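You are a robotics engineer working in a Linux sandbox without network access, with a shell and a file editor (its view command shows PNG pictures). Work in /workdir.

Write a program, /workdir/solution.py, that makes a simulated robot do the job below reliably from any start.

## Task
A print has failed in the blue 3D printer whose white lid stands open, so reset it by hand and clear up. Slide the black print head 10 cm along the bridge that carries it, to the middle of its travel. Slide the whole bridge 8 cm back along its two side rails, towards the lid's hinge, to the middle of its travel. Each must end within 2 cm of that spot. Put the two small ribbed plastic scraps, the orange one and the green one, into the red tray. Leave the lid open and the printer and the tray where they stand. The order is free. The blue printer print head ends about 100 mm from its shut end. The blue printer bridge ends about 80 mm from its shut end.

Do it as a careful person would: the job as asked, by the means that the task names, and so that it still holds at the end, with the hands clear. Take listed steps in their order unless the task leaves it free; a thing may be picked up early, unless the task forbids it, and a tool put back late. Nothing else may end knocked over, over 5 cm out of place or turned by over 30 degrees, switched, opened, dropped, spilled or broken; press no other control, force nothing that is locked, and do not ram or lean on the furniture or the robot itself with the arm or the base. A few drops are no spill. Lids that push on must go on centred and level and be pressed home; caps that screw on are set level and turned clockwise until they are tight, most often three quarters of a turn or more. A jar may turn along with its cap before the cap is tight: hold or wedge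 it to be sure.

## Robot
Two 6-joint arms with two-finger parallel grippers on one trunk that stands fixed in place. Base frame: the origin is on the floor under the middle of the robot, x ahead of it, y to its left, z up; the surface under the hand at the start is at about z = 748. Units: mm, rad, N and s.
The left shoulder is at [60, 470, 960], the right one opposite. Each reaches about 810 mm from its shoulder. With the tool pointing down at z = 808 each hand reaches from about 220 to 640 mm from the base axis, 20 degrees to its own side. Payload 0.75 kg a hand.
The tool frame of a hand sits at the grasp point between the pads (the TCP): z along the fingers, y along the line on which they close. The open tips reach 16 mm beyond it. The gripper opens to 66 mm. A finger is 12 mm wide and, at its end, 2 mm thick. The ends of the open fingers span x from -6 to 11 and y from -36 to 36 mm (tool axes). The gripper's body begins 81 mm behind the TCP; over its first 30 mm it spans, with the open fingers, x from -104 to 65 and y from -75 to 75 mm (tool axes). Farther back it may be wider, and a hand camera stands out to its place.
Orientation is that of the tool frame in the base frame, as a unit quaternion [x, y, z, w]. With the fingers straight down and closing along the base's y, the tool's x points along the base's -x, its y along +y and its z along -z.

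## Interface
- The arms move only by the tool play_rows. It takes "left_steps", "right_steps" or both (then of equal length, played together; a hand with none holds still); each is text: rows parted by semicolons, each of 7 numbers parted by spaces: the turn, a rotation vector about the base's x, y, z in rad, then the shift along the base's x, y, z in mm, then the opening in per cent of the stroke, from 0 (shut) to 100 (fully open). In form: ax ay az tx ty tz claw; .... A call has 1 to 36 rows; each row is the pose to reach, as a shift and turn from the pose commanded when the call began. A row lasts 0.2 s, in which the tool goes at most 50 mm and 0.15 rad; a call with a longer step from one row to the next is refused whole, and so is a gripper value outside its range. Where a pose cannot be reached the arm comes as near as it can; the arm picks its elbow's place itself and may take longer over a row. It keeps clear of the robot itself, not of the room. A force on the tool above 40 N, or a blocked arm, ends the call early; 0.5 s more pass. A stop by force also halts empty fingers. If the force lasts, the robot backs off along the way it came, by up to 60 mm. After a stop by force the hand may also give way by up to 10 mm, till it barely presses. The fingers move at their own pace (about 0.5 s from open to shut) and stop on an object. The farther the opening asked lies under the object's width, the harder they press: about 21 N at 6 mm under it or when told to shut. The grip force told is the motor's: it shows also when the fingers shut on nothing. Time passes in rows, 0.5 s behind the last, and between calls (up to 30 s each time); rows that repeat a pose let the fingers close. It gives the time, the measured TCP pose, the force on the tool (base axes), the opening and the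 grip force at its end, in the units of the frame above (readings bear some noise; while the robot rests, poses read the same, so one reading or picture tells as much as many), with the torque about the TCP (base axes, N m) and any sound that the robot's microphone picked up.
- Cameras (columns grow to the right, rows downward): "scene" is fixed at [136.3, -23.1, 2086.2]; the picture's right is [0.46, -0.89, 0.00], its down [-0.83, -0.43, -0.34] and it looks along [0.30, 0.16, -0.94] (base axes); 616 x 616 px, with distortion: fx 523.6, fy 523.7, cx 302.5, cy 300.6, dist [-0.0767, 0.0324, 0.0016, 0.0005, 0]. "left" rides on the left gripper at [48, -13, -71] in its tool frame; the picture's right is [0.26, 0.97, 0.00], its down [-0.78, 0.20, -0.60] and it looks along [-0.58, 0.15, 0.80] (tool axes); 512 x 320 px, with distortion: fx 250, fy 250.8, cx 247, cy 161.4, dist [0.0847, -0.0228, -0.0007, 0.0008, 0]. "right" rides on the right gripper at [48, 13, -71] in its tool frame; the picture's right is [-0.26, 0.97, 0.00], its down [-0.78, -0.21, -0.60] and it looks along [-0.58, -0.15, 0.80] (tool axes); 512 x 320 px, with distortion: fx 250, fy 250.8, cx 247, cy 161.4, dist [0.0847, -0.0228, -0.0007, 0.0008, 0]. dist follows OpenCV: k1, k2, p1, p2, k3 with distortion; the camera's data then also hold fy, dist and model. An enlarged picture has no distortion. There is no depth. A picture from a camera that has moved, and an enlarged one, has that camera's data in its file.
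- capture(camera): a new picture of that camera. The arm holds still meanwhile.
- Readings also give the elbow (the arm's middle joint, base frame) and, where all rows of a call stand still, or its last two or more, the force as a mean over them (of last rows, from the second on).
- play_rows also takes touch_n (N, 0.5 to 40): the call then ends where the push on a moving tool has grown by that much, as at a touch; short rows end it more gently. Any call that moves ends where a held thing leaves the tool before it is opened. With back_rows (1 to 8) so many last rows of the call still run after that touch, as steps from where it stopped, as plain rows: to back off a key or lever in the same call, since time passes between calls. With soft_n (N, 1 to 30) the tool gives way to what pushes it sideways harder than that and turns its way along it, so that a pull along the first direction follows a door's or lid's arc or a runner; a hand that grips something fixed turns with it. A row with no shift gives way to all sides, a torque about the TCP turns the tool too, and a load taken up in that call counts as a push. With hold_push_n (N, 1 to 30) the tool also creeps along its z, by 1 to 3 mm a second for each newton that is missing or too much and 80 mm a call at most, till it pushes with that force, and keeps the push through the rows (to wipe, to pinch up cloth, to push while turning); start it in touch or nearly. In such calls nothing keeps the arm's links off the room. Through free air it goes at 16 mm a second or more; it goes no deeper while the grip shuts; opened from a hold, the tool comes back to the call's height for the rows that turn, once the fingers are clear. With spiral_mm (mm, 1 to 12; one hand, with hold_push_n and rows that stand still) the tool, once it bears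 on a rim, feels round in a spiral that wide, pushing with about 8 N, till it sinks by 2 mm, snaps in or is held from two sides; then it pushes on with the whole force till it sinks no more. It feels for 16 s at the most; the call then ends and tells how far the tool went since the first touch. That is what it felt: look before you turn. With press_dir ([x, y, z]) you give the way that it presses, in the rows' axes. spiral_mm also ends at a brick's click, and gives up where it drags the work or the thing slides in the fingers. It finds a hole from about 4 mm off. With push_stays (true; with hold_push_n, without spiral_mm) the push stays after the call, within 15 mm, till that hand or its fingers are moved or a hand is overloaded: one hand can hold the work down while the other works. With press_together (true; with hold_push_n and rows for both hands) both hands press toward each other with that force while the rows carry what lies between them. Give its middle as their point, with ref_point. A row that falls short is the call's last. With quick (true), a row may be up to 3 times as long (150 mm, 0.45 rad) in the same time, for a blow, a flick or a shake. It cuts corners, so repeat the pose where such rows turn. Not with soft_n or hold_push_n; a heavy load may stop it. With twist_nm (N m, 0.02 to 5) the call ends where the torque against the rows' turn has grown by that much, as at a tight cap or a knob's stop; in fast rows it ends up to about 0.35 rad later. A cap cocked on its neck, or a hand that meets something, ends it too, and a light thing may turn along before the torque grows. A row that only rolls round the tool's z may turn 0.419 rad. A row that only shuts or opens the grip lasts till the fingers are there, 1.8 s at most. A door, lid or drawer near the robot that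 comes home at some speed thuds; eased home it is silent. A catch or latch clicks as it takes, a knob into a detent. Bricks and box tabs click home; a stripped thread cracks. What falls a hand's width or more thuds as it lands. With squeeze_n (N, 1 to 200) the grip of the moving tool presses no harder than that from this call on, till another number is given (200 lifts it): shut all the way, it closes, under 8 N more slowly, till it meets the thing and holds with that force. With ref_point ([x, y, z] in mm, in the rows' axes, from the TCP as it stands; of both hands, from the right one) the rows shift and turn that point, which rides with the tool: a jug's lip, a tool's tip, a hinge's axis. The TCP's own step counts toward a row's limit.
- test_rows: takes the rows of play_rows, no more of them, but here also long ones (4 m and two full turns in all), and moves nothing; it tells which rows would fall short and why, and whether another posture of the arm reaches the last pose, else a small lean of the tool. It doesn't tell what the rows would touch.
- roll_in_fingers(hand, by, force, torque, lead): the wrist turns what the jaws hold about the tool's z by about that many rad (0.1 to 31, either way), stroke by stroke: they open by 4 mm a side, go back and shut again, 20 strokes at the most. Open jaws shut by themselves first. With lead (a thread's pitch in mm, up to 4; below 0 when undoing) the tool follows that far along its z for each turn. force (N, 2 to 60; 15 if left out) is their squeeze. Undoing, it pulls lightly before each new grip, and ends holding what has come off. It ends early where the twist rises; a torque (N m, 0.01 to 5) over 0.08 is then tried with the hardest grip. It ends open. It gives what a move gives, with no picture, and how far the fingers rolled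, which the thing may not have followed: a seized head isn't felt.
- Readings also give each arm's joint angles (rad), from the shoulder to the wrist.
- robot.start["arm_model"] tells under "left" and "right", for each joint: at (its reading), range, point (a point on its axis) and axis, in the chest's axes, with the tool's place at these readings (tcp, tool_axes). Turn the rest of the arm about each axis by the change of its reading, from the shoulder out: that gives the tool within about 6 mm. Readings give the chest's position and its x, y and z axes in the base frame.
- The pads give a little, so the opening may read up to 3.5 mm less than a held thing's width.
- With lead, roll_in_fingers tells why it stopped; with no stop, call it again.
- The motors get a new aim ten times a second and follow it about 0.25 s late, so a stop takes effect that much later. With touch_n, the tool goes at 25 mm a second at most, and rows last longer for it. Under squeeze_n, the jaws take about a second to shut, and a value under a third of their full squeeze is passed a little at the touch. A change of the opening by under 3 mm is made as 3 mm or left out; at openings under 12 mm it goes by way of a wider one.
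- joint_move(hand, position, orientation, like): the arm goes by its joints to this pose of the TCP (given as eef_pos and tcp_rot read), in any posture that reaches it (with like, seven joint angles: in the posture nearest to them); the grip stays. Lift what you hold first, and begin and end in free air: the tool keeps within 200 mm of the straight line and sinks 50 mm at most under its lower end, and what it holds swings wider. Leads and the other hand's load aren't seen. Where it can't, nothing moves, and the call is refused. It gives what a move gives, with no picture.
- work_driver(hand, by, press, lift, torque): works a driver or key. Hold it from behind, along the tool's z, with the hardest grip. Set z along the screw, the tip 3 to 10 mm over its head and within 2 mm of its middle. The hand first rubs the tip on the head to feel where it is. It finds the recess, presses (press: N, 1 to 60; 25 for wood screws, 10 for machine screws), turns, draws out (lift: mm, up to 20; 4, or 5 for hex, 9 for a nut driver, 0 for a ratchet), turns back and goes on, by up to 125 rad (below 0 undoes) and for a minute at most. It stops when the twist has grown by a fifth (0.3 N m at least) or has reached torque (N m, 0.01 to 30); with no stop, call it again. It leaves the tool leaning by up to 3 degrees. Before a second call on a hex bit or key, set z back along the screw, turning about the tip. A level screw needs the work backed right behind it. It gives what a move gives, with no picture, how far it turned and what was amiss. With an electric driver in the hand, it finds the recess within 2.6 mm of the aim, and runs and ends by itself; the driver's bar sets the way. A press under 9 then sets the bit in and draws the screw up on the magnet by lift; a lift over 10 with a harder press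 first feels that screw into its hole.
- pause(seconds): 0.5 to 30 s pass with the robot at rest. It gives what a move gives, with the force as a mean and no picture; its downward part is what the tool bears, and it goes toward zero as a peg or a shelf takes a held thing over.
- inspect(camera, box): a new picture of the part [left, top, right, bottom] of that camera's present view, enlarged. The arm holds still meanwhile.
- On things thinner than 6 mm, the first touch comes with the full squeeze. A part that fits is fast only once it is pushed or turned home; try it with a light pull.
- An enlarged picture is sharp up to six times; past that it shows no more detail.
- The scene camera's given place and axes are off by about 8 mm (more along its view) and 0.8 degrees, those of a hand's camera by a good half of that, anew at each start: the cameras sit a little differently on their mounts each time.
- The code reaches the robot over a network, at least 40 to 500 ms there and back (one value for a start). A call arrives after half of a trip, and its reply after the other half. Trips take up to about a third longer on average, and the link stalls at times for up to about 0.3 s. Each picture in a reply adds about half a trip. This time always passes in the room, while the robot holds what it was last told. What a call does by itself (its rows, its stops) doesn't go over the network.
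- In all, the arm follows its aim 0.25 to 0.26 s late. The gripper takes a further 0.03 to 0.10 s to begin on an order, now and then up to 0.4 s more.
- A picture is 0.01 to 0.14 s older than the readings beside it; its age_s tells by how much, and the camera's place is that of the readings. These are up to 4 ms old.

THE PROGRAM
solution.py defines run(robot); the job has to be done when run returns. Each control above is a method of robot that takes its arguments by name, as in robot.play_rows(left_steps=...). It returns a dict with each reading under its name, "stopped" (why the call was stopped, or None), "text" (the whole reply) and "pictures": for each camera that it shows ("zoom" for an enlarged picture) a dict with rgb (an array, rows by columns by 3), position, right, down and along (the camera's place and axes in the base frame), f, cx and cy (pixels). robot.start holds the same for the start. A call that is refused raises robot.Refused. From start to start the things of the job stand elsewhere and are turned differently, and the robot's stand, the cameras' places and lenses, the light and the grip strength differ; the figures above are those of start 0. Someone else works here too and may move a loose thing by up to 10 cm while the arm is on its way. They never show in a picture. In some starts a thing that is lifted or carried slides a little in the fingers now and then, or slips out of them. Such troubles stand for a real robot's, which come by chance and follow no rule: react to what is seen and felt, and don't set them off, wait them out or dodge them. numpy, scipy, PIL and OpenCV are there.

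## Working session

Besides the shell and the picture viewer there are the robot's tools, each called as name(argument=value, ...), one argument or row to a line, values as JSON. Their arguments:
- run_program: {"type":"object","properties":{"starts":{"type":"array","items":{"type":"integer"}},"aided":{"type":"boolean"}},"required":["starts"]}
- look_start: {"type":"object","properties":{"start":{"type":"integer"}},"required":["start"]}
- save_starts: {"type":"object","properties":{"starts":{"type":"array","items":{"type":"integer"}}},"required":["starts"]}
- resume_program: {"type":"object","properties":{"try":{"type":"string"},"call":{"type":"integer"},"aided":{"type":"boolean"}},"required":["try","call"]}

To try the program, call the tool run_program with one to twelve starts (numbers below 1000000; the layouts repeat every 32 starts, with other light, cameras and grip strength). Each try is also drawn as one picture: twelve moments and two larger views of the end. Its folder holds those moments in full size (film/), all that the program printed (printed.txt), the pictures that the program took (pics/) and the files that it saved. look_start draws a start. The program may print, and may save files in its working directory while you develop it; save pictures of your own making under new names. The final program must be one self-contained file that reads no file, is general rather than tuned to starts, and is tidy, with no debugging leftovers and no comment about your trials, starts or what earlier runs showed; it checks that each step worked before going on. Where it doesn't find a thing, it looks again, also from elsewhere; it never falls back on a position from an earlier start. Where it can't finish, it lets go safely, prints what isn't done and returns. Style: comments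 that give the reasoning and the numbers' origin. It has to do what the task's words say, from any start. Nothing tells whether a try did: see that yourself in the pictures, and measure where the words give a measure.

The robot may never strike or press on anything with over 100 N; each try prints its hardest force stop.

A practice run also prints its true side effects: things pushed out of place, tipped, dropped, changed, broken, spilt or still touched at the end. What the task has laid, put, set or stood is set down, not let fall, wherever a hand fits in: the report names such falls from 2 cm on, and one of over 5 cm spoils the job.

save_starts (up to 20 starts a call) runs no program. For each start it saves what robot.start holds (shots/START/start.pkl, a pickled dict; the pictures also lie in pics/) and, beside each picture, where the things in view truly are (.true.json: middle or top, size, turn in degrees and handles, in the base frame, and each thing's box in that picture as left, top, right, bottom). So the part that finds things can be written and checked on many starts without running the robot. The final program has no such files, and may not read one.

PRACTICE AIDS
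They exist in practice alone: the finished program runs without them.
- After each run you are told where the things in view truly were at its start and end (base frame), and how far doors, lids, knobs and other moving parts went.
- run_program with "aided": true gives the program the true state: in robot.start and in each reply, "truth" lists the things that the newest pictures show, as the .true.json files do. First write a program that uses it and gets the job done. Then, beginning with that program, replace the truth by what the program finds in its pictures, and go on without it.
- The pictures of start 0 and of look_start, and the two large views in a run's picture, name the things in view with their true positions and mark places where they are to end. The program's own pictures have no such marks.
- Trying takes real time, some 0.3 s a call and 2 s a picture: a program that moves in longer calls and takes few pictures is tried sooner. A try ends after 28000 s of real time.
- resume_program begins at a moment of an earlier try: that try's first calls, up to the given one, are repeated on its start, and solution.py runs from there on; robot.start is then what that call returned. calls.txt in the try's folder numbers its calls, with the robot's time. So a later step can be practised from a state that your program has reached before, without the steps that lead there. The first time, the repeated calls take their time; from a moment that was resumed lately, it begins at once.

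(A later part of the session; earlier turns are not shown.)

```bash
cd /workdir && sed -n 900,1310p solution.py
```

```text
    def persist(self, step, tries):
        """Repeats a step until it reports that it is done. Tells whether it came to that."""
        for _ in range(tries):
            try:
                if step():
                    return True
            except (Trouble, self.robot.Refused) as trouble:
                print(f"Setback: {trouble}")
                self.let_go()
        return False

    # The printer

    def locate_printer(self):
        """Finds the printer from afar and then from close by. Cameras tell its height poorly,
        so the shut fingertips feel for it on a corner post."""
        arm, guess = self.left, find_printer(self.first_views)
        fit = next(filter(None, (fit_printer(view, guess) for view in self.first_views)), None)
        self.printer = guess if fit is None else fit[0]
        if fit is None:
            self.park(arm)
            self.scene = View(self.robot.capture(camera="scene")["pictures"]["scene"])
            self.first_views = [self.scene, arm.look()]
            return False
        for spot in (-270, 60, 520), LOOKOUTS[0]:
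            self.go_over_printer(spot)
            self.look_at_printer()
        axes = tool_axes(self.printer.yaw, 0.15)
        position = self.printer.to_base(POST + (TABLE_Z - self.printer.foot[2]) * UP)
        position -= axes @ FINGERTIP
        arm.grip(0)
        arm.travel(self.room(), position + 45 * UP, axes)
        height = arm.lower(position, axes, 20, 25)
        if height is None:
            raise Trouble("the fingertips have missed the printer's corner post")
        self.printer.set_height(TABLE_Z + height - position[2])
        arm.withdraw()
        arm.grip(FULL_OPENING)
        return True

    def go_over_printer(self, spot):
        """Takes the left hand's camera to this spot, or as near to it as the arm is at ease."""
        back, down, tilt = grid(range(0, 91, 15), range(0, 61, 15), (0.25, 0.35, 0.45)).T
        positions = self.printer.to_base(spot - np.c_[back, 0 * back, down])
        axes = tool_axes(self.printer.yaw, tilt)
        best = np.argmin(self.left.strain(self.room(), positions, axes, FULL_OPENING)
                         + tilt + (back + down) / 200)
        self.left.travel(self.room(), positions[best], axes[best], tolerance=25)

    def look_at_printer(self, least_fit=0.75):
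        """Corrects the printer's place by the housing's outline in a new picture. Gives the
        head's place in the printer, if it is seen, and how far the hand is from its reading."""
        fit = fit_printer(self.left.look(), self.printer)
        if fit is None:
            return None, np.zeros(3)
        self.printer, view = fit
        return find_head(view, self.printer, self.head, least_fit), view.change[:3]

    def locate_head(self):
        """The head's place in the printer, from the first lookout that shows it."""
        for spot in self.lookouts:
            self.go_over_printer(spot)
            head, _ = self.look_at_printer()
            if head is not None:
                return head
        raise Trouble("the print head is not to be seen")

    def gantry_pose(self, spot, least_tilt):
        """Cost and pose of the most upright grip across the bridge that the left arm reaches."""
        tilt, skew = np.radians(grid(np.arange(least_tilt, 59, 2), (0, -5, -10, 5))).T
        axes = tool_axes(self.printer.yaw + skew, tilt)
        position = self.printer.to_base(spot)
        _, spare = self.left.inverse(position + 3 * UP, axes)
        costs = tilt + abs(skew) + np.interp(spare, (-0.4, 0.15, 0.3), (1.9, 0.06, 0.0))
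        best = np.argmin(costs)
        return costs[best], position, axes[best]

    def slide(self, grip, spot, shift, squeeze):
        """Takes hold at this spot of the gantry, and shifts it along x and then along y."""
        arm = self.left
        _, position, axes = self.gantry_pose(spot, grip.least_tilt)
        above = 25 * UP - 25 * axes[:, 2]
        arm.travel(self.room(), position + above, axes, tolerance=10)
        # A finger that came down on the gantry would press it down, so aim again from here.
        head, error = self.look_at_printer(least_fit=0.55)      # only a part of it is in view
        if head is None or abs(head[1] - self.head[1]) > 25:
            raise Trouble("the bridge is not under the hand")
        position = self.printer.to_base(np.add(spot, (0, head[1] - self.head[1] - error[1], 0)))
        arm.settle(position + above / 2, axes, 6)
        arm.grip(grip.opening)
        arm.settle(position, axes, 4)
        arm.grip(0, squeeze)
        if abs(arm.width - grip.width) > 11:
            raise Trouble("the fingers have missed their hold on the gantry")
        goal = np.r_[arm.position[:2], position[2]]
        for direction, distance in zip(self.printer.axes.T, shift):
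            aim = goal = goal + distance * direction
            for _ in range(3):      # the load holds the hand back, so aim on by what is missing
                if min(abs(distance), np.sign(distance) * (goal - arm.position) @ direction) > 4:
                    arm.drag(aim)
                    aim = aim + direction * np.clip((goal - arm.position) @ direction, -12, 12)
        self.head = self.head + shift
        arm.grip(grip.opening)
        arm.withdraw()
        arm.grip(FULL_OPENING)

    def reset_printer(self):
        """Looks where the head stands, and takes it one stroke nearer to its goal."""
        x, y = self.head = self.locate_head()
        miss, last_miss = HEAD_GOAL - self.head, self.head_miss
        if abs(miss).max() < 8:         # the task allows 20; the rest is for the camera's error
            return True
        self.head_miss = length(miss)
        if self.head_miss > last_miss - 8:      # no headway, so grip and look in another way
            self.squeezes.rotate(-1)
            self.lookouts.rotate(-1)
        # The bridge goes first, as there is little room for the hand beside the door. It stops
        # halfway if the head would otherwise get out of reach.
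        stop = min(HEAD_GOAL[1], HEAD_GOAL[1] + HEAD_TRAVEL[1] / 2, key=lambda level: level / 500
                   + self.gantry_pose((x - 15, level, HEAD_TOP), HEAD_GRIP.least_tilt)[0])
        far_out = miss[0] < -65
        if far_out and y > stop + 20:       # by its rods, on the near side of the head
            self.slide(BRIDGE_GRIP, (-35, y - 6, 340), (0, stop - y), FULL_SQUEEZE)
        elif far_out:                       # with the very tips, to spare reach
            self.slide(HEAD_GRIP, (x - 17, y - 1, HEAD_TOP), (miss[0] / 2, 0), self.squeezes[0])
        else:
            self.slide(HEAD_GRIP, (x - 10, y - 3, HEAD_TOP - 4), miss, self.squeezes[0])
        return False

    # The scraps

    def align_scene(self):
        """Learns the scene camera's error from the printer, which the hand has seen closely."""
        fit = fit_printer(self.enlarge(PRINTER.corners), self.printer)
        if fit is not None:
            self.scene_error = fit[1].change
        return fit is not None

    def enlarge(self, corners):
        """A new scene picture of just these points of the printer's frame."""
        pixels = self.scene.project(self.printer.to_base(corners))
        limit = np.array(self.scene.clear.shape[::-1])
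        half = min(np.ptp(pixels, axis=0).max() / 2 + 15, limit.min() / 2)
        middle = np.clip((pixels.min(0) + pixels.max(0)) / 2, half, limit - half)
        box = [int(value) for value in (*(middle - half), *(middle + half))]
        picture = self.robot.inspect(camera="scene", box=box)["pictures"]["zoom"]
        return View(picture).moved(self.scene_error)

    def note(self, view):
        """Takes the places of the tray and the scraps from a view, as far as it shows them."""
        fit = find_tray(view, self.printer)
        if fit is not None:
            self.tray, view = fit
        for colour in COLOURS:
            scrap = find_scrap(view, self.printer, self.tray, colour)
            if scrap is not None:
                self.scraps[colour] = scrap

    def look_down_at(self, spot):
        """Looks at a spot on the table with the hand that gets there best, if any does."""
        offers = []
        for arm in self.arms:
            heading, tilt, distance = grid(np.arange(-1.0, 1.1, 0.25), (0, 0.2, 0.4, 0.6, 0.8),
                                           (150, 220, 300)).T
            axes = tool_axes(arm.heading(spot) + heading, tilt)
            positions = spot - distance[:, None] * (axes @ [-0.15, 0, 1])
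            costs = arm.strain(self.room(), positions, axes, FULL_OPENING) + tilt - distance / 400
            best = np.argmin(costs)
            offers.append((costs[best], arm, positions[best], axes[best]))
        cost, arm, position, axes = min(offers, key=lambda offer: offer[0])
        if np.isfinite(cost):
            self.take_turn(arm)
            arm.travel(self.room(), position, axes, tolerance=30)
            self.note(arm.look())

    def take_turn(self, arm):
        """Gets the other arm out of this one's way."""
        self.park(self.right if arm is self.left else self.left)

    def search(self, colour):
        """Finds the tray and a scrap anew: with the scene camera, or else with the hands'."""
        last = self.scraps.pop(colour, None)
        self.stand_back()
        self.note(self.enlarge(TABLE_CORNERS))
        spots = [thing.foot for thing in (last, self.tray) if thing is not None]
        spots.extend(self.printer.to_base(grid((-170, 0), (-280, -430, -600), [0])))
        while self.tray is None or colour not in self.scraps:
            if not spots:
                raise Trouble(f"the tray or the {colour} scrap is not to be found")
            self.look_down_at(spots.pop(0))
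        return self.scraps[colour]

    def best_grasp(self, arm, colour, like, loyalty):
        """Cost, pose and opening for a grip on two sides of a scrap, preferably with axes like
        the given ones. Near a wall it may be skewed, off the middle or less open."""
        scrap, room = self.scraps[colour], self.room(colour)
        failed = [axes for foot, axes in arm.failed_grasps if length(foot - scrap.foot) < 55]

        def poses(values):
            side, skew, tilt, lean, along, opening = values.T
            heading = scrap.yaw + np.floor(side) * np.pi / 2 + skew
            axes = tool_axes(heading, tilt, lean)
            offsets = np.c_[along * np.cos(heading), along * np.sin(heading),
                            9 + opening / 2 * abs(lean)]
            return scrap.foot + offsets - axes @ PINCH, axes

        def cost(values):
            side, skew, tilt, lean, along, opening = values.T
            positions, axes = poses(values)
            stages = [(positions, opening), (positions + LIFT * UP, opening)]
            stages.extend((positions + axes @ back, FULL_OPENING) for back in (FAR_LOOK, NEAR_LOOK))
            slack = opening - scrap.size[1 - np.intp(side) % 2]     # aim is good to about 5 mm
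            return (np.mean([arm.strain(room, at, axes, width) for at, width in stages], 0)
                    + np.interp(slack, (8, 12, 24, 44), (9, 0.8, 0.25, 0)) + abs(along) / 20
                    + 2 * abs(skew) + abs(lean) + 5 * lean ** 2 + 0.3 * tilt ** 2
                    + loyalty * angle_between(axes, like)
                    + sum(np.maximum(0.6, 1.2 - angle_between(axes, other)) for other in failed))

        least, values = cheapest(cost, (0, -0.3, -0.5, -0.3, -7, 32), (3.99, 0.3, 1, 0.3, 7, 66))
        (position,), (axes,) = poses(values[None])
        return least, position, axes, values[-1]

    def best_release(self, arm, colour, taker=None, hold=None):
        """Cost and pose for setting a scrap down, and the gap left under it where the tray's rim
        stops the hand. It goes into the tray, or else onto the table for the taker to pick up.
        hold is the scrap's axes in the tool's."""
        size, room = self.scraps[colour].size, self.room(colour, into_tray=taker is None)
        others = [scrap for name, scrap in self.scraps.items() if name != colour]
        opening = 16 + (SCRAP_SIZE[1] if hold is None else arm.width)
        # On the table it stays clear of the near edge and of the printer's cord.
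        place, level, low, high = ((self.tray, TRAY_FLOOR, 33 - TRAY.half, TRAY.half - 33)
                                   if taker is None else
                                   (self.printer, 0.0, (-190, -700), (0, -320)))

        def poses(values):
            x, y, gap, heading, tilt, roll = values.T
            spots = place.to_base(np.c_[x, y, np.full(len(x), level)])
            axes = tool_axes(arm.heading(spots) + heading, tilt, roll=roll)
            upright = np.tile(UP, (len(x), 1)) if hold is None else (axes @ hold)[:, 2]
            positions = spots + np.outer(gap + abs(upright) @ size / 2, UP) - axes @ PINCH
            return spots, positions, axes, upright[:, 2]

        def cost(values):
            _, _, gap, _, tilt, roll = values.T
            spots, positions, axes, upright = poses(values)
            above = positions + np.outer(OVER_RIM - gap, UP)
            if taker is None:
                awkward = np.sum(np.maximum(0, 55 - TRAY.half + abs(values[:, :2])) ** 2, 1) / 2000
            else:
                awkward = length(spots - taker.shoulder) / 200 + taker.strain(
                    room, spots + 17 * UP, tool_axes(taker.heading(spots), 0.25), 2 * FULL_OPENING)
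            for other in others:
                awkward += np.interp(length(spots - other.foot), (30, 55), (0.8, 0))
            # A gap of 20 mm would be a fall, so it costs more than a strained arm.
            return (awkward + np.interp(gap, (0, 12, 20, 36), (0, 0.7, 1.8, 3.0))
                    + sum(arm.strain(room, at, axes, opening) for at in (positions, above))
                    + 0.3 * tilt ** 2 + 0.05 * abs(roll) + 2 * (1 - upright))

        least, values = cheapest(cost, (*low, 0, -1.0, 0.0, -1.5), (*high, 36, 1.1, 1.0, 1.5))
        _, (position,), (axes,), _ = poses(values[None])
        return least, position, axes, values[2]

    def pick(self, arm, colour, like):
        """Homes in on a scrap by the hand's camera and grips it. Gives its axes in the tool's."""
        def grasp(*preference):
            cost, *choice = self.best_grasp(arm, colour, *preference)
            if np.isinf(cost):
                raise Trouble(f"the {colour} scrap is out of the {arm.hand} hand's reach")
            return choice

        position, axes, opening = grasp(like, 0.3)
        for back in [FAR_LOOK] + 5 * [NEAR_LOOK]:
            arm.travel(self.room(colour), position + axes @ back, axes, length(back) / 5)
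            scrap = find_scrap(arm.look(), self.printer, self.tray, colour)
            if scrap is None:
                raise Trouble(f"the {colour} scrap is no longer there")
            self.scraps[colour] = scrap
            position, axes, opening = grasp(axes, 1.0)
            if (length(position + axes @ NEAR_LOOK - arm.position) < 14
                    and angle_between(axes, arm.axes) < 0.25):
                break
        else:
            raise Trouble(f"the hand does not get over the {colour} scrap")
        arm.grip(opening)
        arm.lower(position, axes, 8, 13)
        arm.grip(0)
        self.check_hold(arm)
        return axes.T @ scrap.axes

    @staticmethod
    def holds_scrap(arm):
        """The pads give by a few mm, and the scrap may be held across its corners."""
        return arm.claw == 0 and SCRAP_SIZE.min() - 6 < arm.width < SCRAP_SIZE.max() + 10

    def check_hold(self, arm):
        if not self.holds_scrap(arm):
            raise Trouble("the scrap is not in the fingers")

    def measure_tray(self, arm, position, axes):
        """Looks at the tray from just behind a pose of release, where the arm's readings are off
        in the same way. The hand has to be empty, as a scrap in it would hide most of the tray."""
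        for lookout in position + TRAY_LOOKS @ axes.T:
            if np.isinf(arm.strain(self.room(), lookout[None], axes[None], FULL_OPENING)[0]):
                continue
            arm.travel(self.room(), lookout, axes, 20)
            fit = refit_tray(arm.look(), self.printer, self.tray)
            # With both of its ends in view, the fit is good to about 6 mm.
            if fit is not None and fit[0].covariance.max() < 9 ** 2:
                for scrap in self.scraps.values():      # they were seen with the same error
                    scrap.pose[:2] += (fit[0].foot - self.tray.foot)[:2]
                self.tray = fit[0]
                return

    def follow_tray(self, from_afar):
        """Allows for someone having moved the tray since the scene camera saw it at from_afar."""
        fit = find_tray(self.enlarge(TABLE_CORNERS), self.printer)
        if fit is not None and length(fit[0].foot - from_afar.foot) > 20:
            self.tray = Place(self.tray.pose + fit[0].pose - from_afar.pose)

    def set_down(self, arm, colour, taker, hold):
        """Carries the held scrap to its place, lowers it and draws the hand out."""
        cost, position, axes, gap = self.best_release(arm, colour, taker, hold)
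        if np.isinf(cost):
            raise Trouble("there is no place for the scrap within reach")
        above = position + (OVER_RIM - gap) * UP
        arm.travel(self.room(colour, into_tray=taker is None), above, axes, 6, pace=20)
        self.check_hold(arm)
        # It may come to rest early, on the other scrap. A planned gap keeps the hand off the rim.
        arm.lower(position, axes, max(21 - gap, 9), 13 if gap < 3 else max(gap - 12, 0))
        arm.grip(arm.width + 16)
        del self.scraps[colour]
        arm.settle(above, axes, 12)
        arm.travel(self.room(), above - 50 * axes[:, 2], axes)
        arm.grip(FULL_OPENING)

    def deliver(self, arm, colour, taker, hold):
        """Lifts the gripped scrap and sets it down. Friction alone may trip the force stop, so
        the hand keeps hold after a setback; in the end it lays the scrap back on the table."""
        height = arm.position[2] + LIFT
        for receiver in (taker, taker, taker, arm, arm):
            try:
                arm.settle(np.r_[arm.position[:2], max(height, arm.position[2])], arm.axes, 10)
                self.check_hold(arm)
                return self.set_down(arm, colour, receiver, hold)
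            except Trouble as trouble:
                if not self.holds_scrap(arm):
                    raise
                print(f"Setback: {trouble}")
        raise Trouble("the scrap cannot be set down")

    def move_scrap(self, colour):
        """Takes a scrap to the tray, or to where the arm that reaches the tray can take it."""
        plans = []      # passing it from arm to arm costs about as much as a short fall
        releases = {arm: self.best_release(arm, colour) for arm in self.arms}
        for arm in self.arms:
            grasp_cost = self.best_grasp(arm, colour, releases[arm][2], 0.0)[0]
            plans.extend((grasp_cost + releases[taker][0] + 2.0 * (taker is not arm), arm, taker)
                         for taker in self.arms)
        cost, arm, taker = min(plans, key=lambda plan: plan[0])
        if np.isinf(cost):
            raise Trouble(f"the tray or the {colour} scrap is out of reach")
        self.take_turn(arm)
        scrap, from_afar = self.scraps[colour], self.tray
        try:
            if taker is arm:
                self.measure_tray(arm, *releases[arm][1:3])
            hold = self.pick(arm, colour, releases[arm][2])
            self.follow_tray(from_afar)
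            self.deliver(arm, colour, None if taker is arm else taker, hold)
        except Trouble:     # so that another grasp, or the other arm, is tried next
            arm.failed_grasps.append((scrap.foot, arm.axes))
            raise

    def clear_up(self, colour):
        """Looks where a scrap lies, and moves it on unless that is in the tray."""
        scrap = self.search(colour)
        if in_tray(self.tray, scrap.foot):
            return True
        self.move_scrap(colour)
        return False

    def stand_back(self):
        for arm in self.arms:
            self.park(arm)
        return True


def run(robot):
    job = Job(robot)
    if not job.persist(job.locate_printer, 3):
        print("Nothing is done: the printer was not found.")
        return
    if not job.persist(job.reset_printer, 12):
        print("Not done: the print head and the bridge are not at the middle of their travel.")
    job.persist(job.stand_back, 3)
    job.persist(job.align_scene, 2)     # the hands' cameras can make up for it if this fails
    # The first scrap is looked at again at the end, as the second may have disturbed it.
    cleared = {colour: job.persist(lambda: job.clear_up(colour), 8)
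               for colour in (*COLOURS, COLOURS[0])}
    for colour in COLOURS:
        if not cleared[colour]:
            print(f"Not done: the {colour} scrap is not in the tray.")
    if not job.persist(job.stand_back, 3):
        print("Not done: the hands are not drawn back.")
```

run_program(
  starts=[512,513,514,515,516,517,518,519,520,521,522,523],
)

```text
start 512: the program ran to its end; ended at 230 s after 141 calls; force stops 0; side effects: none; picture: runs/025_start512/film.png
truly, at the start (base frame, mm): blue printer print head middle [673.0, 471.0, 1074.0], slid to 0.0 (shut 0.0, open 200.0); blue printer bridge middle [544.0, 465.0, 1080.0], slid to 160.0 (shut 0.0, open 165.0); support scrap middle [344.0, -41.0, 756.0], turned 154.0 degrees; reject tray middle [566.0, -50.0, 768.0], turned 104.0 degrees; support scrap middle [509.0, -195.0, 756.0], turned -116.0 degrees; blue printer door middle [520.0, 540.0, 983.0], turned to 0.0 degrees (shut 0.0, open 110.0)
truly, at the end (base frame, mm): blue printer print head middle [579.0, 397.0, 1073.0], slid to 94.8 (shut 0.0, open 200.0); blue printer bridge middle [545.0, 392.0, 1079.0], slid to 86.2 (shut 0.0, open 165.0); support scrap middle [560.0, -80.0, 760.0], turned -163.0 degrees; reject tray middle [567.0, -48.0, 768.0], turned 104.0 degrees; support scrap middle [543.0, -15.0, 760.0], turned -154.0 degrees; filament spool middle [381.0, 376.0, 894.0], turned -89.0 degrees
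truly, parts that move: blue printer print head slides from 0 (shut) to 200 (open) mm: 0 at the start, 0 to 94.8 on the way, 94.8 at the end; blue printer bridge slides from 0 (shut) to 165 (open) mm: 160 at the start, 80.8 to 160 on the way, 86.2 at the end; blue printer door turns from 0 (shut) to 110 (open) degrees: 0 at the start, 0 to 0 on the way, 0 at the end; blue printer lid turns from 0 (shut) to 100 (open) degrees: 100 at the start, 100 to 100 on the way, 100 at the end; blue printer lift frame slides from 0 (shut) to 144 (open) mm: 0.4 at the start, 0.4 to 1.5 on the way, 1.5 at the end
Setback: the green scrap is no longer there

start 513: the program ran to its end; ended at 199 s after 127 calls; force stops 1, the hardest at 40 N; side effects: none; picture: runs/025_start513/film.png
truly, at the start (base frame, mm): blue printer print head middle [664.0, 295.0, 1084.0], slid to 0.0 (shut 0.0, open 200.0); blue printer bridge middle [535.0, 281.0, 1090.0], slid to 160.0 (shut 0.0, open 165.0); support scrap middle [399.0, -270.0, 766.0], turned -11.0 degrees; reject tray middle [625.0, -221.0, 778.0], turned 161.0 degrees; support scrap middle [349.0, -213.0, 766.0], turned 161.0 degrees; blue printer door middle [507.0, 355.0, 993.0], turned to 0.0 degrees (shut 0.0, open 110.0); blue printer power switch middle [389.0, 348.0, 866.0], turned to -12.0 degrees (shut -12.0, open 12.0); blue printer level button middle [534.0, 355.0, 868.0], slid to -0.0 (shut 0.0, open 3.0); filament spool middle [378.0, 183.0, 904.0], turned -86.0 degrees; blue printer load button middle [576.0, 358.0, 868.0], slid to -0.0 (shut 0.0, open 3.0); blue printer lift frame middle [585.0, 131.0, 1087.0], slid to 0.4 (shut 0.0, open 144.0)
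truly, at the end (base frame, mm): blue printer print head middle [571.0, 211.0, 1083.0], slid to 98.4 (shut 0.0, open 200.0); blue printer bridge middle [541.0, 204.0, 1088.0], slid to 82.3 (shut 0.0, open 165.0); support scrap middle [614.0, -198.0, 770.0], turned 12.0 degrees; reject tray middle [627.0, -220.0, 778.0], turned 160.0 degrees; support scrap middle [644.0, -252.0, 770.0], turned 150.0 degrees; filament spool middle [378.0, 183.0, 904.0], turned -86.0 degrees; blue printer door middle [507.0, 355.0, 993.0], turned to 0.0 degrees (shut 0.0, open 110.0)
truly, parts that move: blue printer print head slides from 0 (shut) to 200 (open) mm: 0 at the start, 0 to 101.1 on the way, 98.4 at the end; blue printer bridge slides from 0 (shut) to 165 (open) mm: 160 at the start, 79.6 to 161.4 on the way, 82.3 at the end; blue printer door turns from 0 (shut) to 110 (open) degrees: 0 at the start, 0 to 0 on the way, 0 at the end; blue printer power switch turns from -12 (shut) to 12 (open) degrees: -12 at the start, -12 to -12 on the way, -12 at the end; blue printer level button slides from 0 (shut) to 3 (open) mm: -0 at the start, -0 to -0 on the way, -0 at the end; blue printer load button slides from 0 (shut) to 3 (open) mm: -0 at the start, -0 to -0 on the way, -0 at the end; blue printer lift frame slides from 0 (shut) to 144 (open) mm: 0.4 at the start, 0.4 to 1.7 on the way, 1.7 at the end; blue printer lid turns from 0 (shut) to 100 (open) degrees: 100 at the start, 100 to 100 on the way, 100 at the end
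Setback: stopped in row 3 (left hand): the force on the tool passed its limit at 40 N (the readings are from after the stop); the commanded pose is now the measured one

start 514: the program ran to its end; ended at 176 s after 132 calls; force stops 0; side effects: none; picture: runs/025_start514/film.png
truly, at the start (base frame, mm): blue printer print head middle [659.0, 306.0, 1081.0], slid to 0.0 (shut 0.0, open 200.0); blue printer bridge middle [530.0, 298.0, 1086.0], slid to 160.0 (shut 0.0, open 165.0); support scrap middle [407.0, -299.0, 763.0], turned -63.0 degrees; reject tray middle [644.0, -193.0, 775.0], turned 135.0 degrees; support scrap middle [465.0, -330.0, 763.0], turned -119.0 degrees; blue printer door middle [505.0, 373.0, 990.0], turned to 0.0 degrees (shut 0.0, open 110.0); blue printer power switch middle [387.0, 371.0, 863.0], turned to -12.0 degrees (shut -12.0, open 12.0); blue printer stop button middle [448.0, 370.0, 865.0], slid to -0.0 (shut 0.0, open 3.0); blue printer print button middle [490.0, 371.0, 865.0], slid to -0.0 (shut 0.0, open 3.0); filament spool middle [368.0, 207.0, 901.0], turned -89.0 degrees; blue printer level button middle [532.0, 372.0, 865.0], slid to -0.0 (shut 0.0, open 3.0); blue printer load button middle [574.0, 373.0, 865.0], slid to -0.0 (shut 0.0, open 3.0); blue printer lift frame middle [572.0, 145.0, 1084.0], slid to 0.4 (shut 0.0, open 144.0); build plate middle [571.0, 228.0, 905.0], turned -179.0 degrees
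truly, at the end (base frame, mm): blue printer print head middle [565.0, 226.0, 1080.0], slid to 96.0 (shut 0.0, open 200.0); blue printer bridge middle [532.0, 221.0, 1086.0], slid to 82.7 (shut 0.0, open 165.0); support scrap middle [627.0, -182.0, 767.0], turned -65.0 degrees; reject tray middle [647.0, -191.0, 775.0], turned 135.0 degrees; support scrap middle [689.0, -201.0, 767.0], turned -87.0 degrees; filament spool middle [368.0, 207.0, 901.0], turned -89.0 degrees; blue printer door middle [505.0, 373.0, 990.0], turned to 0.0 degrees (shut 0.0, open 110.0)
truly, parts that move: blue printer print head slides from 0 (shut) to 200 (open) mm: 0 at the start, 0 to 101.4 on the way, 96 at the end; blue printer bridge slides from 0 (shut) to 165 (open) mm: 160 at the start, 82.7 to 160 on the way, 82.7 at the end; blue printer door turns from 0 (shut) to 110 (open) degrees: 0 at the start, 0 to 0 on the way, 0 at the end; blue printer power switch turns from -12 (shut) to 12 (open) degrees: -12 at the start, -12 to -12 on the way, -12 at the end; blue printer stop button slides from 0 (shut) to 3 (open) mm: -0 at the start, -0 to -0 on the way, -0 at the end; blue printer print button slides from 0 (shut) to 3 (open) mm: -0 at the start, -0 to -0 on the way, -0 at the end; blue printer level button slides from 0 (shut) to 3 (open) mm: -0 at the start, -0 to -0 on the way, -0 at the end; blue printer load button slides from 0 (shut) to 3 (open) mm: -0 at the start, -0 to -0 on the way, -0 at the end

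start 515: the program ran to its end; ended at 232 s after 161 calls; force stops 2, the hardest at 50 N; side effects: none; picture: runs/025_start515/film.png
truly, at the start (base frame, mm): blue printer print head middle [658.0, 269.0, 1082.0], slid to 0.0 (shut 0.0, open 200.0); blue printer bridge middle [529.0, 271.0, 1088.0], slid to 160.0 (shut 0.0, open 165.0); support scrap middle [289.0, -296.0, 764.0], turned 93.0 degrees; reject tray middle [612.0, -168.0, 777.0], turned 95.0 degrees; support scrap middle [494.0, -258.0, 764.0], turned -96.0 degrees; blue printer door middle [509.0, 347.0, 992.0], turned to 0.0 degrees (shut 0.0, open 110.0); blue printer power switch middle [392.0, 353.0, 864.0], turned to -12.0 degrees (shut -12.0, open 12.0); filament spool middle [361.0, 191.0, 903.0], turned -93.0 degrees; blue printer lift frame middle [561.0, 115.0, 1085.0], slid to 0.4 (shut 0.0, open 144.0)
truly, at the end (base frame, mm): blue printer print head middle [555.0, 192.0, 1081.0], slid to 99.8 (shut 0.0, open 200.0); blue printer bridge middle [525.0, 188.0, 1087.0], slid to 77.7 (shut 0.0, open 165.0); support scrap middle [598.0, -200.0, 768.0], turned -170.0 degrees; reject tray middle [613.0, -167.0, 777.0], turned 95.0 degrees; support scrap middle [627.0, -152.0, 768.0], turned -41.0 degrees; filament spool middle [361.0, 191.0, 903.0], turned -93.0 degrees; blue printer door middle [509.0, 347.0, 992.0], turned to 0.0 degrees (shut 0.0, open 110.0)
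truly, parts that move: blue printer print head slides from 0 (shut) to 200 (open) mm: 0 at the start, 0 to 101.7 on the way, 99.8 at the end; blue printer bridge slides from 0 (shut) to 165 (open) mm: 160 at the start, 77.7 to 160 on the way, 77.7 at the end; blue printer door turns from 0 (shut) to 110 (open) degrees: 0 at the start, 0 to 0 on the way, 0 at the end; blue printer power switch turns from -12 (shut) to 12 (open) degrees: -12 at the start, -12 to -12 on the way, -12 at the end; blue printer lift frame slides from 0 (shut) to 144 (open) mm: 0.4 at the start, 0.4 to 1.5 on the way, 1.5 at the end; blue printer lid turns from 0 (shut) to 100 (open) degrees: 100 at the start, 100 to 100 on the way, 100 at the end
Setback: stopped in row 3 (right hand): the force on the tool passed its limit at 40 N (the readings are from after the stop); the commanded pose is now the measured one
Setback: stopped in row 3 (right hand): the force on the tool passed its limit at 50 N (the readings are from after the stop); the commanded pose is now the measured one

start 516: the program ran to its end; ended at 668 s after 417 calls; force stops 0; side effects: none; picture: runs/025_start516/film.png
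truly, at the start (base frame, mm): blue printer print head middle [682.0, 594.0, 1082.0], slid to 0.0 (shut 0.0, open 200.0); blue printer bridge middle [553.0, 582.0, 1088.0], slid to 160.0 (shut 0.0, open 165.0); support scrap middle [367.0, 64.0, 764.0], turned 53.0 degrees; reject tray middle [650.0, 107.0, 776.0], turned 106.0 degrees; support scrap middle [464.0, 72.0, 764.0], turned -82.0 degrees; blue printer power switch middle [408.0, 650.0, 864.0], turned to -12.0 degrees (shut -12.0, open 12.0); blue printer door middle [526.0, 655.0, 991.0], turned to 0.0 degrees (shut 0.0, open 110.0)
truly, at the end (base frame, mm): blue printer print head middle [591.0, 512.0, 1079.0], slid to 96.1 (shut 0.0, open 200.0); blue printer bridge middle [558.0, 505.0, 1085.0], slid to 83.1 (shut 0.0, open 165.0); support scrap middle [389.0, 29.0, 764.0], turned -117.0 degrees; reject tray middle [650.0, 107.0, 776.0], turned 106.0 degrees; support scrap middle [653.0, 122.0, 768.0], turned -73.0 degrees; filament spool middle [395.0, 485.0, 902.0], turned -87.0 degrees
truly, parts that move: blue printer print head slides from 0 (shut) to 200 (open) mm: 0 at the start, 0 to 96.1 on the way, 96.1 at the end; blue printer bridge slides from 0 (shut) to 165 (open) mm: 160 at the start, 82.8 to 160.1 on the way, 83.1 at the end; blue printer power switch turns from -12 (shut) to 12 (open) degrees: -12 at the start, -12 to -12 on the way, -12 at the end; blue printer door turns from 0 (shut) to 110 (open) degrees: 0 at the start, 0 to 0 on the way, 0 at the end; blue printer lid turns from 0 (shut) to 100 (open) degrees: 100 at the start, 100 to 100 on the way, 100 at the end; blue printer lift frame slides from 0 (shut) to 144 (open) mm: 0.4 at the start, 0.4 to 3.1 on the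 way, 3.1 at the end
Setback: the orange scrap is no longer there
Setback: the orange scrap is no longer there
Setback: the orange scrap is no longer there
Setback: the orange scrap is no longer there
Setback: the orange scrap is no longer there
Setback: the orange scrap is no longer there
Setback: the orange scrap is no longer there
Setback: the orange scrap is no longer there
Not done: the orange scrap is not in the tray.

start 517: the program ran to its end; ended at 185 s after 131 calls; force stops 0; side effects: none; picture: runs/025_start517/film.png
truly, at the start (base frame, mm): blue printer print head middle [680.0, 250.0, 1073.0], slid to 0.0 (shut 0.0, open 200.0); blue printer bridge middle [551.0, 248.0, 1079.0], slid to 160.0 (shut 0.0, open 165.0); support scrap middle [374.0, -151.0, 755.0], turned 58.0 degrees; reject tray middle [598.0, -230.0, 768.0], turned -130.0 degrees; support scrap middle [359.0, -220.0, 755.0], turned -110.0 degrees; blue printer door middle [529.0, 323.0, 983.0], turned to 0.0 degrees (shut 0.0, open 110.0); blue printer power switch middle [412.0, 327.0, 855.0], turned to -12.0 degrees (shut -12.0, open 12.0); filament spool middle [386.0, 163.0, 894.0], turned -91.0 degrees
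truly, at the end (base frame, mm): blue printer print head middle [578.0, 177.0, 1072.0], slid to 101.6 (shut 0.0, open 200.0); blue printer bridge middle [550.0, 172.0, 1078.0], slid to 84.7 (shut 0.0, open 165.0); support scrap middle [597.0, -252.0, 759.0], turned 23.0 degrees; reject tray middle [604.0, -227.0, 768.0], turned -130.0 degrees; support scrap middle [623.0, -205.0, 759.0], turned -137.0 degrees; filament spool middle [386.0, 163.0, 894.0], turned -91.0 degrees
truly, parts that move: blue printer print head slides from 0 (shut) to 200 (open) mm: 0 at the start, 0 to 104.6 on the way, 101.6 at the end; blue printer bridge slides from 0 (shut) to 165 (open) mm: 160 at the start, 81.6 to 160 on the way, 84.7 at the end; blue printer door turns from 0 (shut) to 110 (open) degrees: 0 at the start, 0 to 0 on the way, 0 at the end; blue printer power switch turns from -12 (shut) to 12 (open) degrees: -12 at the start, -12 to -12 on the way, -12 at the end; blue printer lid turns from 0 (shut) to 100 (open) degrees: 100 at the start, 100 to 100 on the way, 100 at the end; blue printer lift frame slides from 0 (shut) to 144 (open) mm: 0.4 at the start, 0.4 to 1.7 on the way, 1.7 at the end

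start 518: the program ran to its end; ended at 175 s after 126 calls; force stops 0; side effects: none; picture: runs/025_start518/film.png
truly, at the start (base frame, mm): blue printer print head middle [736.0, 644.0, 1076.0], slid to 0.0 (shut 0.0, open 200.0); blue printer bridge middle [607.0, 635.0, 1082.0], slid to 160.0 (shut 0.0, open 165.0); support scrap middle [515.0, 233.0, 757.0], turned 10.0 degrees; reject tray middle [723.0, 189.0, 770.0], turned 46.0 degrees; support scrap middle [511.0, -33.0, 757.0], turned 137.0 degrees
truly, at the end (base frame, mm): blue printer print head middle [643.0, 563.0, 1075.0], slid to 95.3 (shut 0.0, open 200.0); blue printer bridge middle [610.0, 557.0, 1080.0], slid to 81.8 (shut 0.0, open 165.0); support scrap middle [702.0, 204.0, 761.0], turned -30.0 degrees; reject tray middle [721.0, 188.0, 770.0], turned 46.0 degrees; support scrap middle [705.0, 126.0, 761.0], turned 148.0 degrees
truly, parts that move: blue printer print head slides from 0 (shut) to 200 (open) mm: 0 at the start, 0 to 100.3 on the way, 95.3 at the end; blue printer bridge slides from 0 (shut) to 165 (open) mm: 160 at the start, 67.2 to 160 on the way, 81.8 at the end; blue printer lid turns from 0 (shut) to 100 (open) degrees: 100 at the start, 100 to 100 on the way, 100 at the end; blue printer lift frame slides from 0 (shut) to 144 (open) mm: 0.4 at the start, 0.4 to 1.6 on the way, 1.6 at the end; blue printer door turns from 0 (shut) to 110 (open) degrees: 0 at the start, 0 to 0 on the way, 0 at the end; blue printer power switch turns from -12 (shut) to 12 (open) degrees: -12 at the start, -12 to -12 on the way, -12 at the end

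start 519: the program ran to its end; ended at 176 s after 126 calls; force stops 0; side effects: none; picture: runs/025_start519/film.png
truly, at the start (base frame, mm): blue printer print head middle [720.0, 461.0, 1074.0], slid to 0.0 (shut 0.0, open 200.0); blue printer bridge middle [591.0, 462.0, 1080.0], slid to 160.0 (shut 0.0, open 165.0); support scrap middle [429.0, -103.0, 756.0], turned -168.0 degrees; reject tray middle [610.0, -53.0, 769.0], turned -54.0 degrees; support scrap middle [437.0, 49.0, 756.0], turned 84.0 degrees
truly, at the end (base frame, mm): blue printer print head middle [625.0, 384.0, 1073.0], slid to 90.8 (shut 0.0, open 200.0); blue printer bridge middle [587.0, 381.0, 1079.0], slid to 79.1 (shut 0.0, open 165.0); support scrap middle [619.0, -71.0, 760.0], turned -141.0 degrees; reject tray middle [611.0, -52.0, 769.0], turned -54.0 degrees; support scrap middle [590.0, -29.0, 760.0], turned 39.0 degrees; filament spool middle [423.0, 382.0, 895.0], turned -93.0 degrees
truly, parts that move: blue printer print head slides from 0 (shut) to 200 (open) mm: 0 at the start, 0 to 90.8 on the way, 90.8 at the end; blue printer bridge slides from 0 (shut) to 165 (open) mm: 160 at the start, 76.8 to 160 on the way, 79.1 at the end; blue printer lid turns from 0 (shut) to 100 (open) degrees: 100 at the start, 100 to 100 on the way, 100 at the end; blue printer lift frame slides from 0 (shut) to 144 (open) mm: 0.4 at the start, 0.4 to 1.5 on the way, 1.5 at the end; blue printer door turns from 0 (shut) to 110 (open) degrees: 0 at the start, 0 to 0 on the way, 0 at the end

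start 520: the program ran to its end; ended at 196 s after 124 calls; force stops 0; side effects: none; picture: runs/025_start520/film.png
truly, at the start (base frame, mm): blue printer print head middle [664.0, 615.0, 1082.0], slid to 0.0 (shut 0.0, open 200.0); blue printer bridge middle [536.0, 597.0, 1088.0], slid to 160.0 (shut 0.0, open 165.0); support scrap middle [408.0, 147.0, 764.0], turned 129.0 degrees; reject tray middle [669.0, 126.0, 777.0], turned -16.0 degrees; support scrap middle [503.0, -45.0, 764.0], turned -102.0 degrees; blue printer door middle [505.0, 670.0, 992.0], turned to 0.0 degrees (shut 0.0, open 110.0); blue printer power switch middle [388.0, 660.0, 864.0], turned to -12.0 degrees (shut -12.0, open 12.0); filament spool middle [382.0, 494.0, 903.0], turned -84.0 degrees
truly, at the end (base frame, mm): blue printer print head middle [568.0, 530.0, 1081.0], slid to 104.1 (shut 0.0, open 200.0); blue printer bridge middle [544.0, 523.0, 1087.0], slid to 84.9 (shut 0.0, open 165.0); support scrap middle [641.0, 160.0, 768.0], turned 68.0 degrees; reject tray middle [665.0, 125.0, 777.0], turned -20.0 degrees; support scrap middle [621.0, 98.0, 768.0], turned -71.0 degrees; filament spool middle [382.0, 494.0, 903.0], turned -84.0 degrees
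truly, parts that move: blue printer print head slides from 0 (shut) to 200 (open) mm: 0 at the start, 0 to 104.1 on the way, 104.1 at the end; blue printer bridge slides from 0 (shut) to 165 (open) mm: 160 at the start, 82.6 to 160 on the way, 84.9 at the end; blue printer door turns from 0 (shut) to 110 (open) degrees: 0 at the start, 0 to 0 on the way, 0 at the end; blue printer power switch turns from -12 (shut) to 12 (open) degrees: -12 at the start, -12 to -12 on the way, -12 at the end; blue printer lid turns from 0 (shut) to 100 (open) degrees: 100 at the start, 100 to 100 on the way, 100 at the end; blue printer lift frame slides from 0 (shut) to 144 (open) mm: 0.4 at the start, 0.4 to 1.4 on the way, 1.4 at the end

start 521: the program ran to its end; ended at 184 s after 133 calls; force stops 0; side effects: none; picture: runs/025_start521/film.png
truly, at the start (base frame, mm): blue printer print head middle [664.0, 328.0, 1075.0], slid to 0.0 (shut 0.0, open 200.0); blue printer bridge middle [536.0, 316.0, 1081.0], slid to 160.0 (shut 0.0, open 165.0); support scrap middle [426.0, -156.0, 757.0], turned -101.0 degrees; reject tray middle [628.0, -152.0, 770.0], turned -179.0 degrees; support scrap middle [362.0, -241.0, 757.0], turned 132.0 degrees
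truly, at the end (base frame, mm): blue printer print head middle [571.0, 242.0, 1074.0], slid to 98.0 (shut 0.0, open 200.0); blue printer bridge middle [540.0, 236.0, 1080.0], slid to 80.0 (shut 0.0, open 165.0); support scrap middle [609.0, -150.0, 761.0], turned -91.0 degrees; reject tray middle [632.0, -151.0, 770.0], turned -179.0 degrees; support scrap middle [670.0, -129.0, 761.0], turned 108.0 degrees; filament spool middle [377.0, 219.0, 896.0], turned -87.0 degrees; blue printer door middle [508.0, 389.0, 985.0], turned to 0.0 degrees (shut 0.0, open 110.0)
truly, parts that move: blue printer print head slides from 0 (shut) to 200 (open) mm: 0 at the start, 0 to 99 on the way, 98 at the end; blue printer bridge slides from 0 (shut) to 165 (open) mm: 160 at the start, 80 to 160 on the way, 80 at the end; blue printer door turns from 0 (shut) to 110 (open) degrees: 0 at the start, 0 to 0 on the way, 0 at the end; blue printer lift frame slides from 0 (shut) to 144 (open) mm: 0.4 at the start, 0.4 to 1.6 on the way, 1.6 at the end; blue printer lid turns from 0 (shut) to 100 (open) degrees: 100 at the start, 100 to 100 on the way, 100 at the end; blue printer power switch turns from -12 (shut) to 12 (open) degrees: -12 at the start, -12 to -12 on the way, -12 at the end

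start 522: the program ran to its end; ended at 217 s after 140 calls; force stops 0; side effects: none; picture: runs/025_start522/film.png
truly, at the start (base frame, mm): blue printer print head middle [699.0, 239.0, 1072.0], slid to 0.0 (shut 0.0, open 200.0); blue printer bridge middle [571.0, 250.0, 1077.0], slid to 160.0 (shut 0.0, open 165.0); support scrap middle [445.0, -63.0, 754.0], turned 92.0 degrees; reject tray middle [560.0, -203.0, 766.0], turned 80.0 degrees; support scrap middle [390.0, -382.0, 754.0], turned -20.0 degrees
truly, at the end (base frame, mm): blue printer print head middle [596.0, 172.0, 1070.0], slid to 94.5 (shut 0.0, open 200.0); blue printer bridge middle [561.0, 172.0, 1076.0], slid to 81.3 (shut 0.0, open 165.0); support scrap middle [573.0, -206.0, 758.0], turned 37.0 degrees; reject tray middle [566.0, -201.0, 766.0], turned 79.0 degrees; support scrap middle [573.0, -149.0, 758.0], turned -22.0 degrees; filament spool middle [398.0, 182.0, 892.0], turned -97.0 degrees
truly, parts that move: blue printer print head slides from 0 (shut) to 200 (open) mm: 0 at the start, 0 to 95.6 on the way, 94.5 at the end; blue printer bridge slides from 0 (shut) to 165 (open) mm: 160 at the start, 81.3 to 160 on the way, 81.3 at the end; blue printer lid turns from 0 (shut) to 100 (open) degrees: 100 at the start, 100 to 100 on the way, 100 at the end; blue printer lift frame slides from 0 (shut) to 144 (open) mm: 0.4 at the start, 0.4 to 1.7 on the way, 1.7 at the end; blue printer door turns from 0 (shut) to 110 (open) degrees: 0 at the start, 0 to 0 on the way, 0 at the end; blue printer power switch turns from -12 (shut) to 12 (open) degrees: -12 at the start, -12 to -12 on the way, -12 at the end

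start 523: the program ran to its end; ended at 192 s after 139 calls; force stops 0; side effects: none; picture: runs/025_start523/film.png
truly, at the start (base frame, mm): blue printer print head middle [726.0, 653.0, 1068.0], slid to 0.0 (shut 0.0, open 200.0); blue printer bridge middle [597.0, 638.0, 1073.0], slid to 160.0 (shut 0.0, open 165.0); support scrap middle [526.0, 122.0, 750.0], turned -4.0 degrees; reject tray middle [729.0, 235.0, 762.0], turned -4.0 degrees; support scrap middle [596.0, 163.0, 750.0], turned -78.0 degrees; blue printer lid middle [615.0, 343.0, 1260.0], turned to 100.0 degrees (shut 0.0, open 100.0); filament spool middle [441.0, 538.0, 888.0], turned -86.0 degrees
truly, at the end (base frame, mm): blue printer print head middle [633.0, 563.0, 1066.0], slid to 99.6 (shut 0.0, open 200.0); blue printer bridge middle [604.0, 556.0, 1072.0], slid to 77.2 (shut 0.0, open 165.0); support scrap middle [708.0, 233.0, 754.0], turned 4.0 degrees; reject tray middle [727.0, 231.0, 762.0], turned -2.0 degrees; support scrap middle [664.0, 233.0, 754.0], turned -85.0 degrees
truly, parts that move: blue printer print head slides from 0 (shut) to 200 (open) mm: 0 at the start, 0 to 99.6 on the way, 99.6 at the end; blue printer bridge slides from 0 (shut) to 165 (open) mm: 160 at the start, 77.2 to 160 on the way, 77.2 at the end; blue printer lid turns from 0 (shut) to 100 (open) degrees: 100 at the start, 100 to 100 on the way, 100 at the end; blue printer door turns from 0 (shut) to 110 (open) degrees: 0 at the start, 0 to 0 on the way, 0 at the end; blue printer lift frame slides from 0 (shut) to 144 (open) mm: 0.4 at the start, 0.4 to 1.7 on the way, 1.7 at the end
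```

View /workdir/runs/025_start516/film.png

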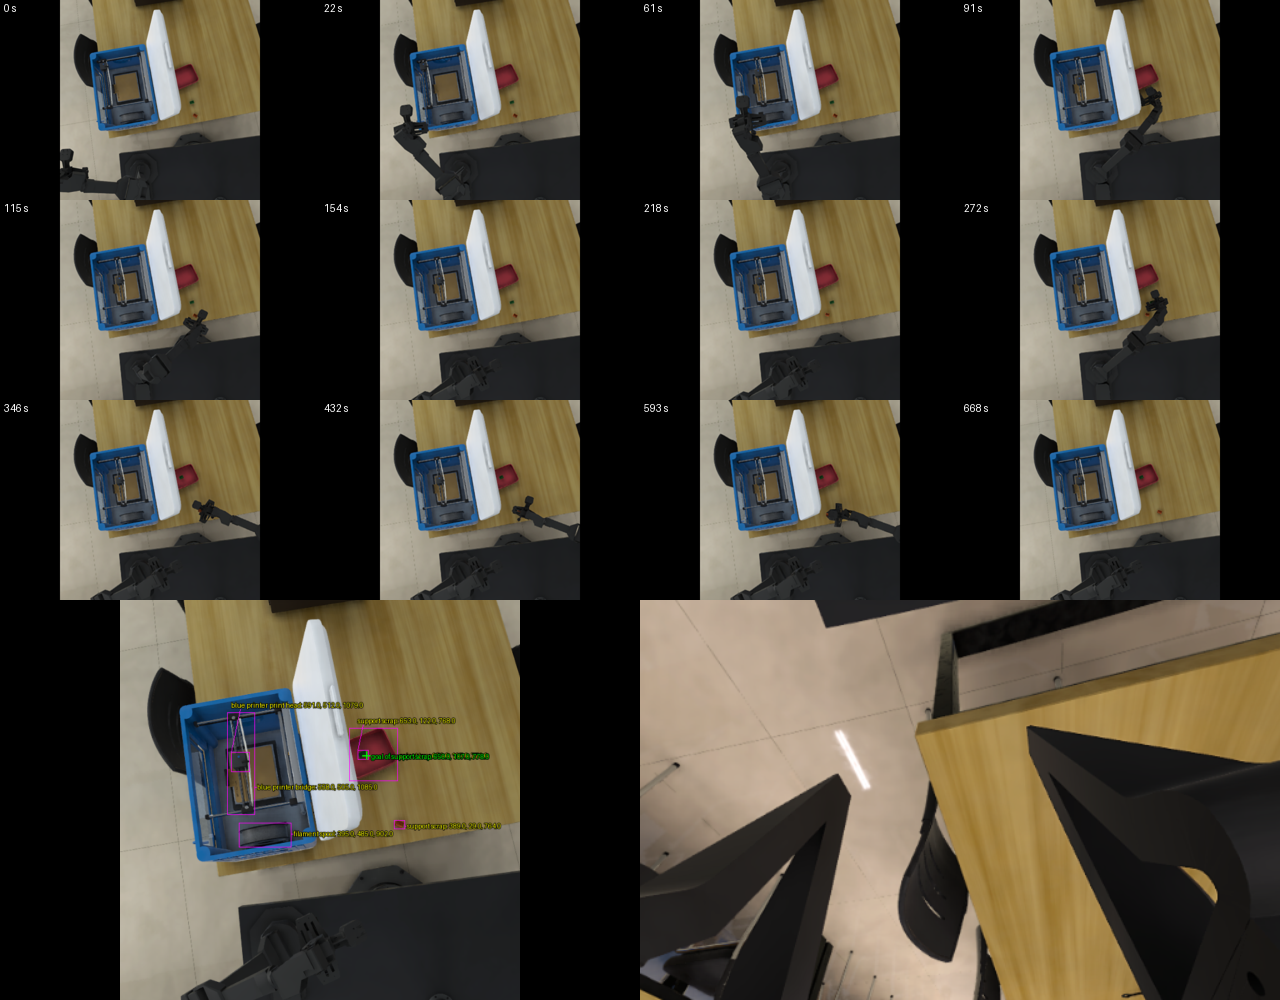

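```bash
cd /workdir && cp solution.py dev/final_025.py && cp -r src dev/src_025; ls runs/025_start516 runs/025_start516/pics | head -150; head -5 runs/025_start516/calls.txt | cut -c1-300; ls dev
```

```text
runs/025_start516:
calls.txt
film
film.png
pics
printed.txt
solution.py

runs/025_start516/pics:
000_left.json
000_left.png
000_right.json
000_right.png
000_scene.json
000_scene.png
002_left.json
002_left.png
005_left.json
005_left.png
023_left.json
023_left.png
025_left.json
025_left.png
038_left.json
038_left.png
041_left.json
041_left.png
053_left.json
053_left.png
055_left.json
055_left.png
067_left.json
067_left.png
069_zoom.json
069_zoom.png
070_zoom.json
070_zoom.png
073_left.json
073_left.png
075_left.json
075_left.png
078_left.json
078_left.png
080_zoom.json
080_zoom.png
085_left.json
085_left.png
087_left.json
087_left.png
090_left.json
090_left.png
092_zoom.json
092_zoom.png
096_left.json
096_left.png
098_left.json
098_left.png
101_zoom.json
101_zoom.png
105_left.json
105_left.png
107_left.json
107_left.png
110_zoom.json
110_zoom.png
112_right.json
112_right.png
115_right.json
115_right.png
125_zoom.json
125_zoom.png
146_zoom.json
146_zoom.png
149_left.json
149_left.png
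151_left.json
151_left.png
153_left.json
153_left.png
156_zoom.json
156_zoom.png
159_left.json
159_left.png
162_left.json
162_left.png
164_zoom.json
164_zoom.png
166_left.json
166_left.png
169_left.json
169_left.png
171_left.json
171_left.png
173_zoom.json
173_zoom.png
176_left.json
176_left.png
178_left.json
178_left.png
180_left.json
180_left.png
182_left.json
182_left.png
192_zoom.json
192_zoom.png
209_zoom.json
209_zoom.png
210_zoom.json
210_zoom.png
214_left.json
214_left.png
216_left.json
216_left.png
218_left.json
218_left.png
220_zoom.json
220_zoom.png
223_right.json
223_right.png
225_right.json
225_right.png
233_zoom.json
233_zoom.png
255_zoom.json
255_zoom.png
257_right.json
257_right.png
259_right.json
259_right.png
267_zoom.json
267_zoom.png
289_zoom.json
289_zoom.png
291_right.json
291_right.png
293_right.json
293_right.png
304_zoom.json
304_zoom.png
325_zoom.json
325_zoom.png
327_right.json
327_right.png
329_right.json
329_right.png
339_zoom.json
339_zoom.png
361_zoom.json
361_zoom.png
363_right.json
1 2.8 s play_rows
2 3.0 s capture
3 5.2 s play_rows
4 5.3 s capture
5 7.1 s play_rows
colstats.py
data.py
e1.py
e2.py
e2_0.pkl
e3.py
e4.py
ed.py
final_021.py
final_025.py
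heads
heads.pkl
k0.py
lib.py
logs.py
mounts.pkl
only_printer.py
rect.py
sheet.py
size.npy
src_018
src_019
src_020
src_021
src_025
t_bias.py
t_dims.py
t_finger.py
t_finger2.py
t_frames.py
t_head0.py
t_head1.py
t_head2.py
t_head3.py
t_head4.py
t_head5.py
t_head6.py
t_head7.py
t_headbias.py
t_lag.py
t_mount.py
t_mount2.py
t_mount3.py
t_mount4.py
t_plan.py
t_reach.py
t_reach2.py
t_rect.py
t_rel.py
t_scene.py
t_scrap0.py
t_scrap1.py
t_scrap2.py
t_show.py
t_size.py
t_stroke.py
t_tray.py
t_traymoved.py
t_x.py
tv
wrap.py
x1.py
```

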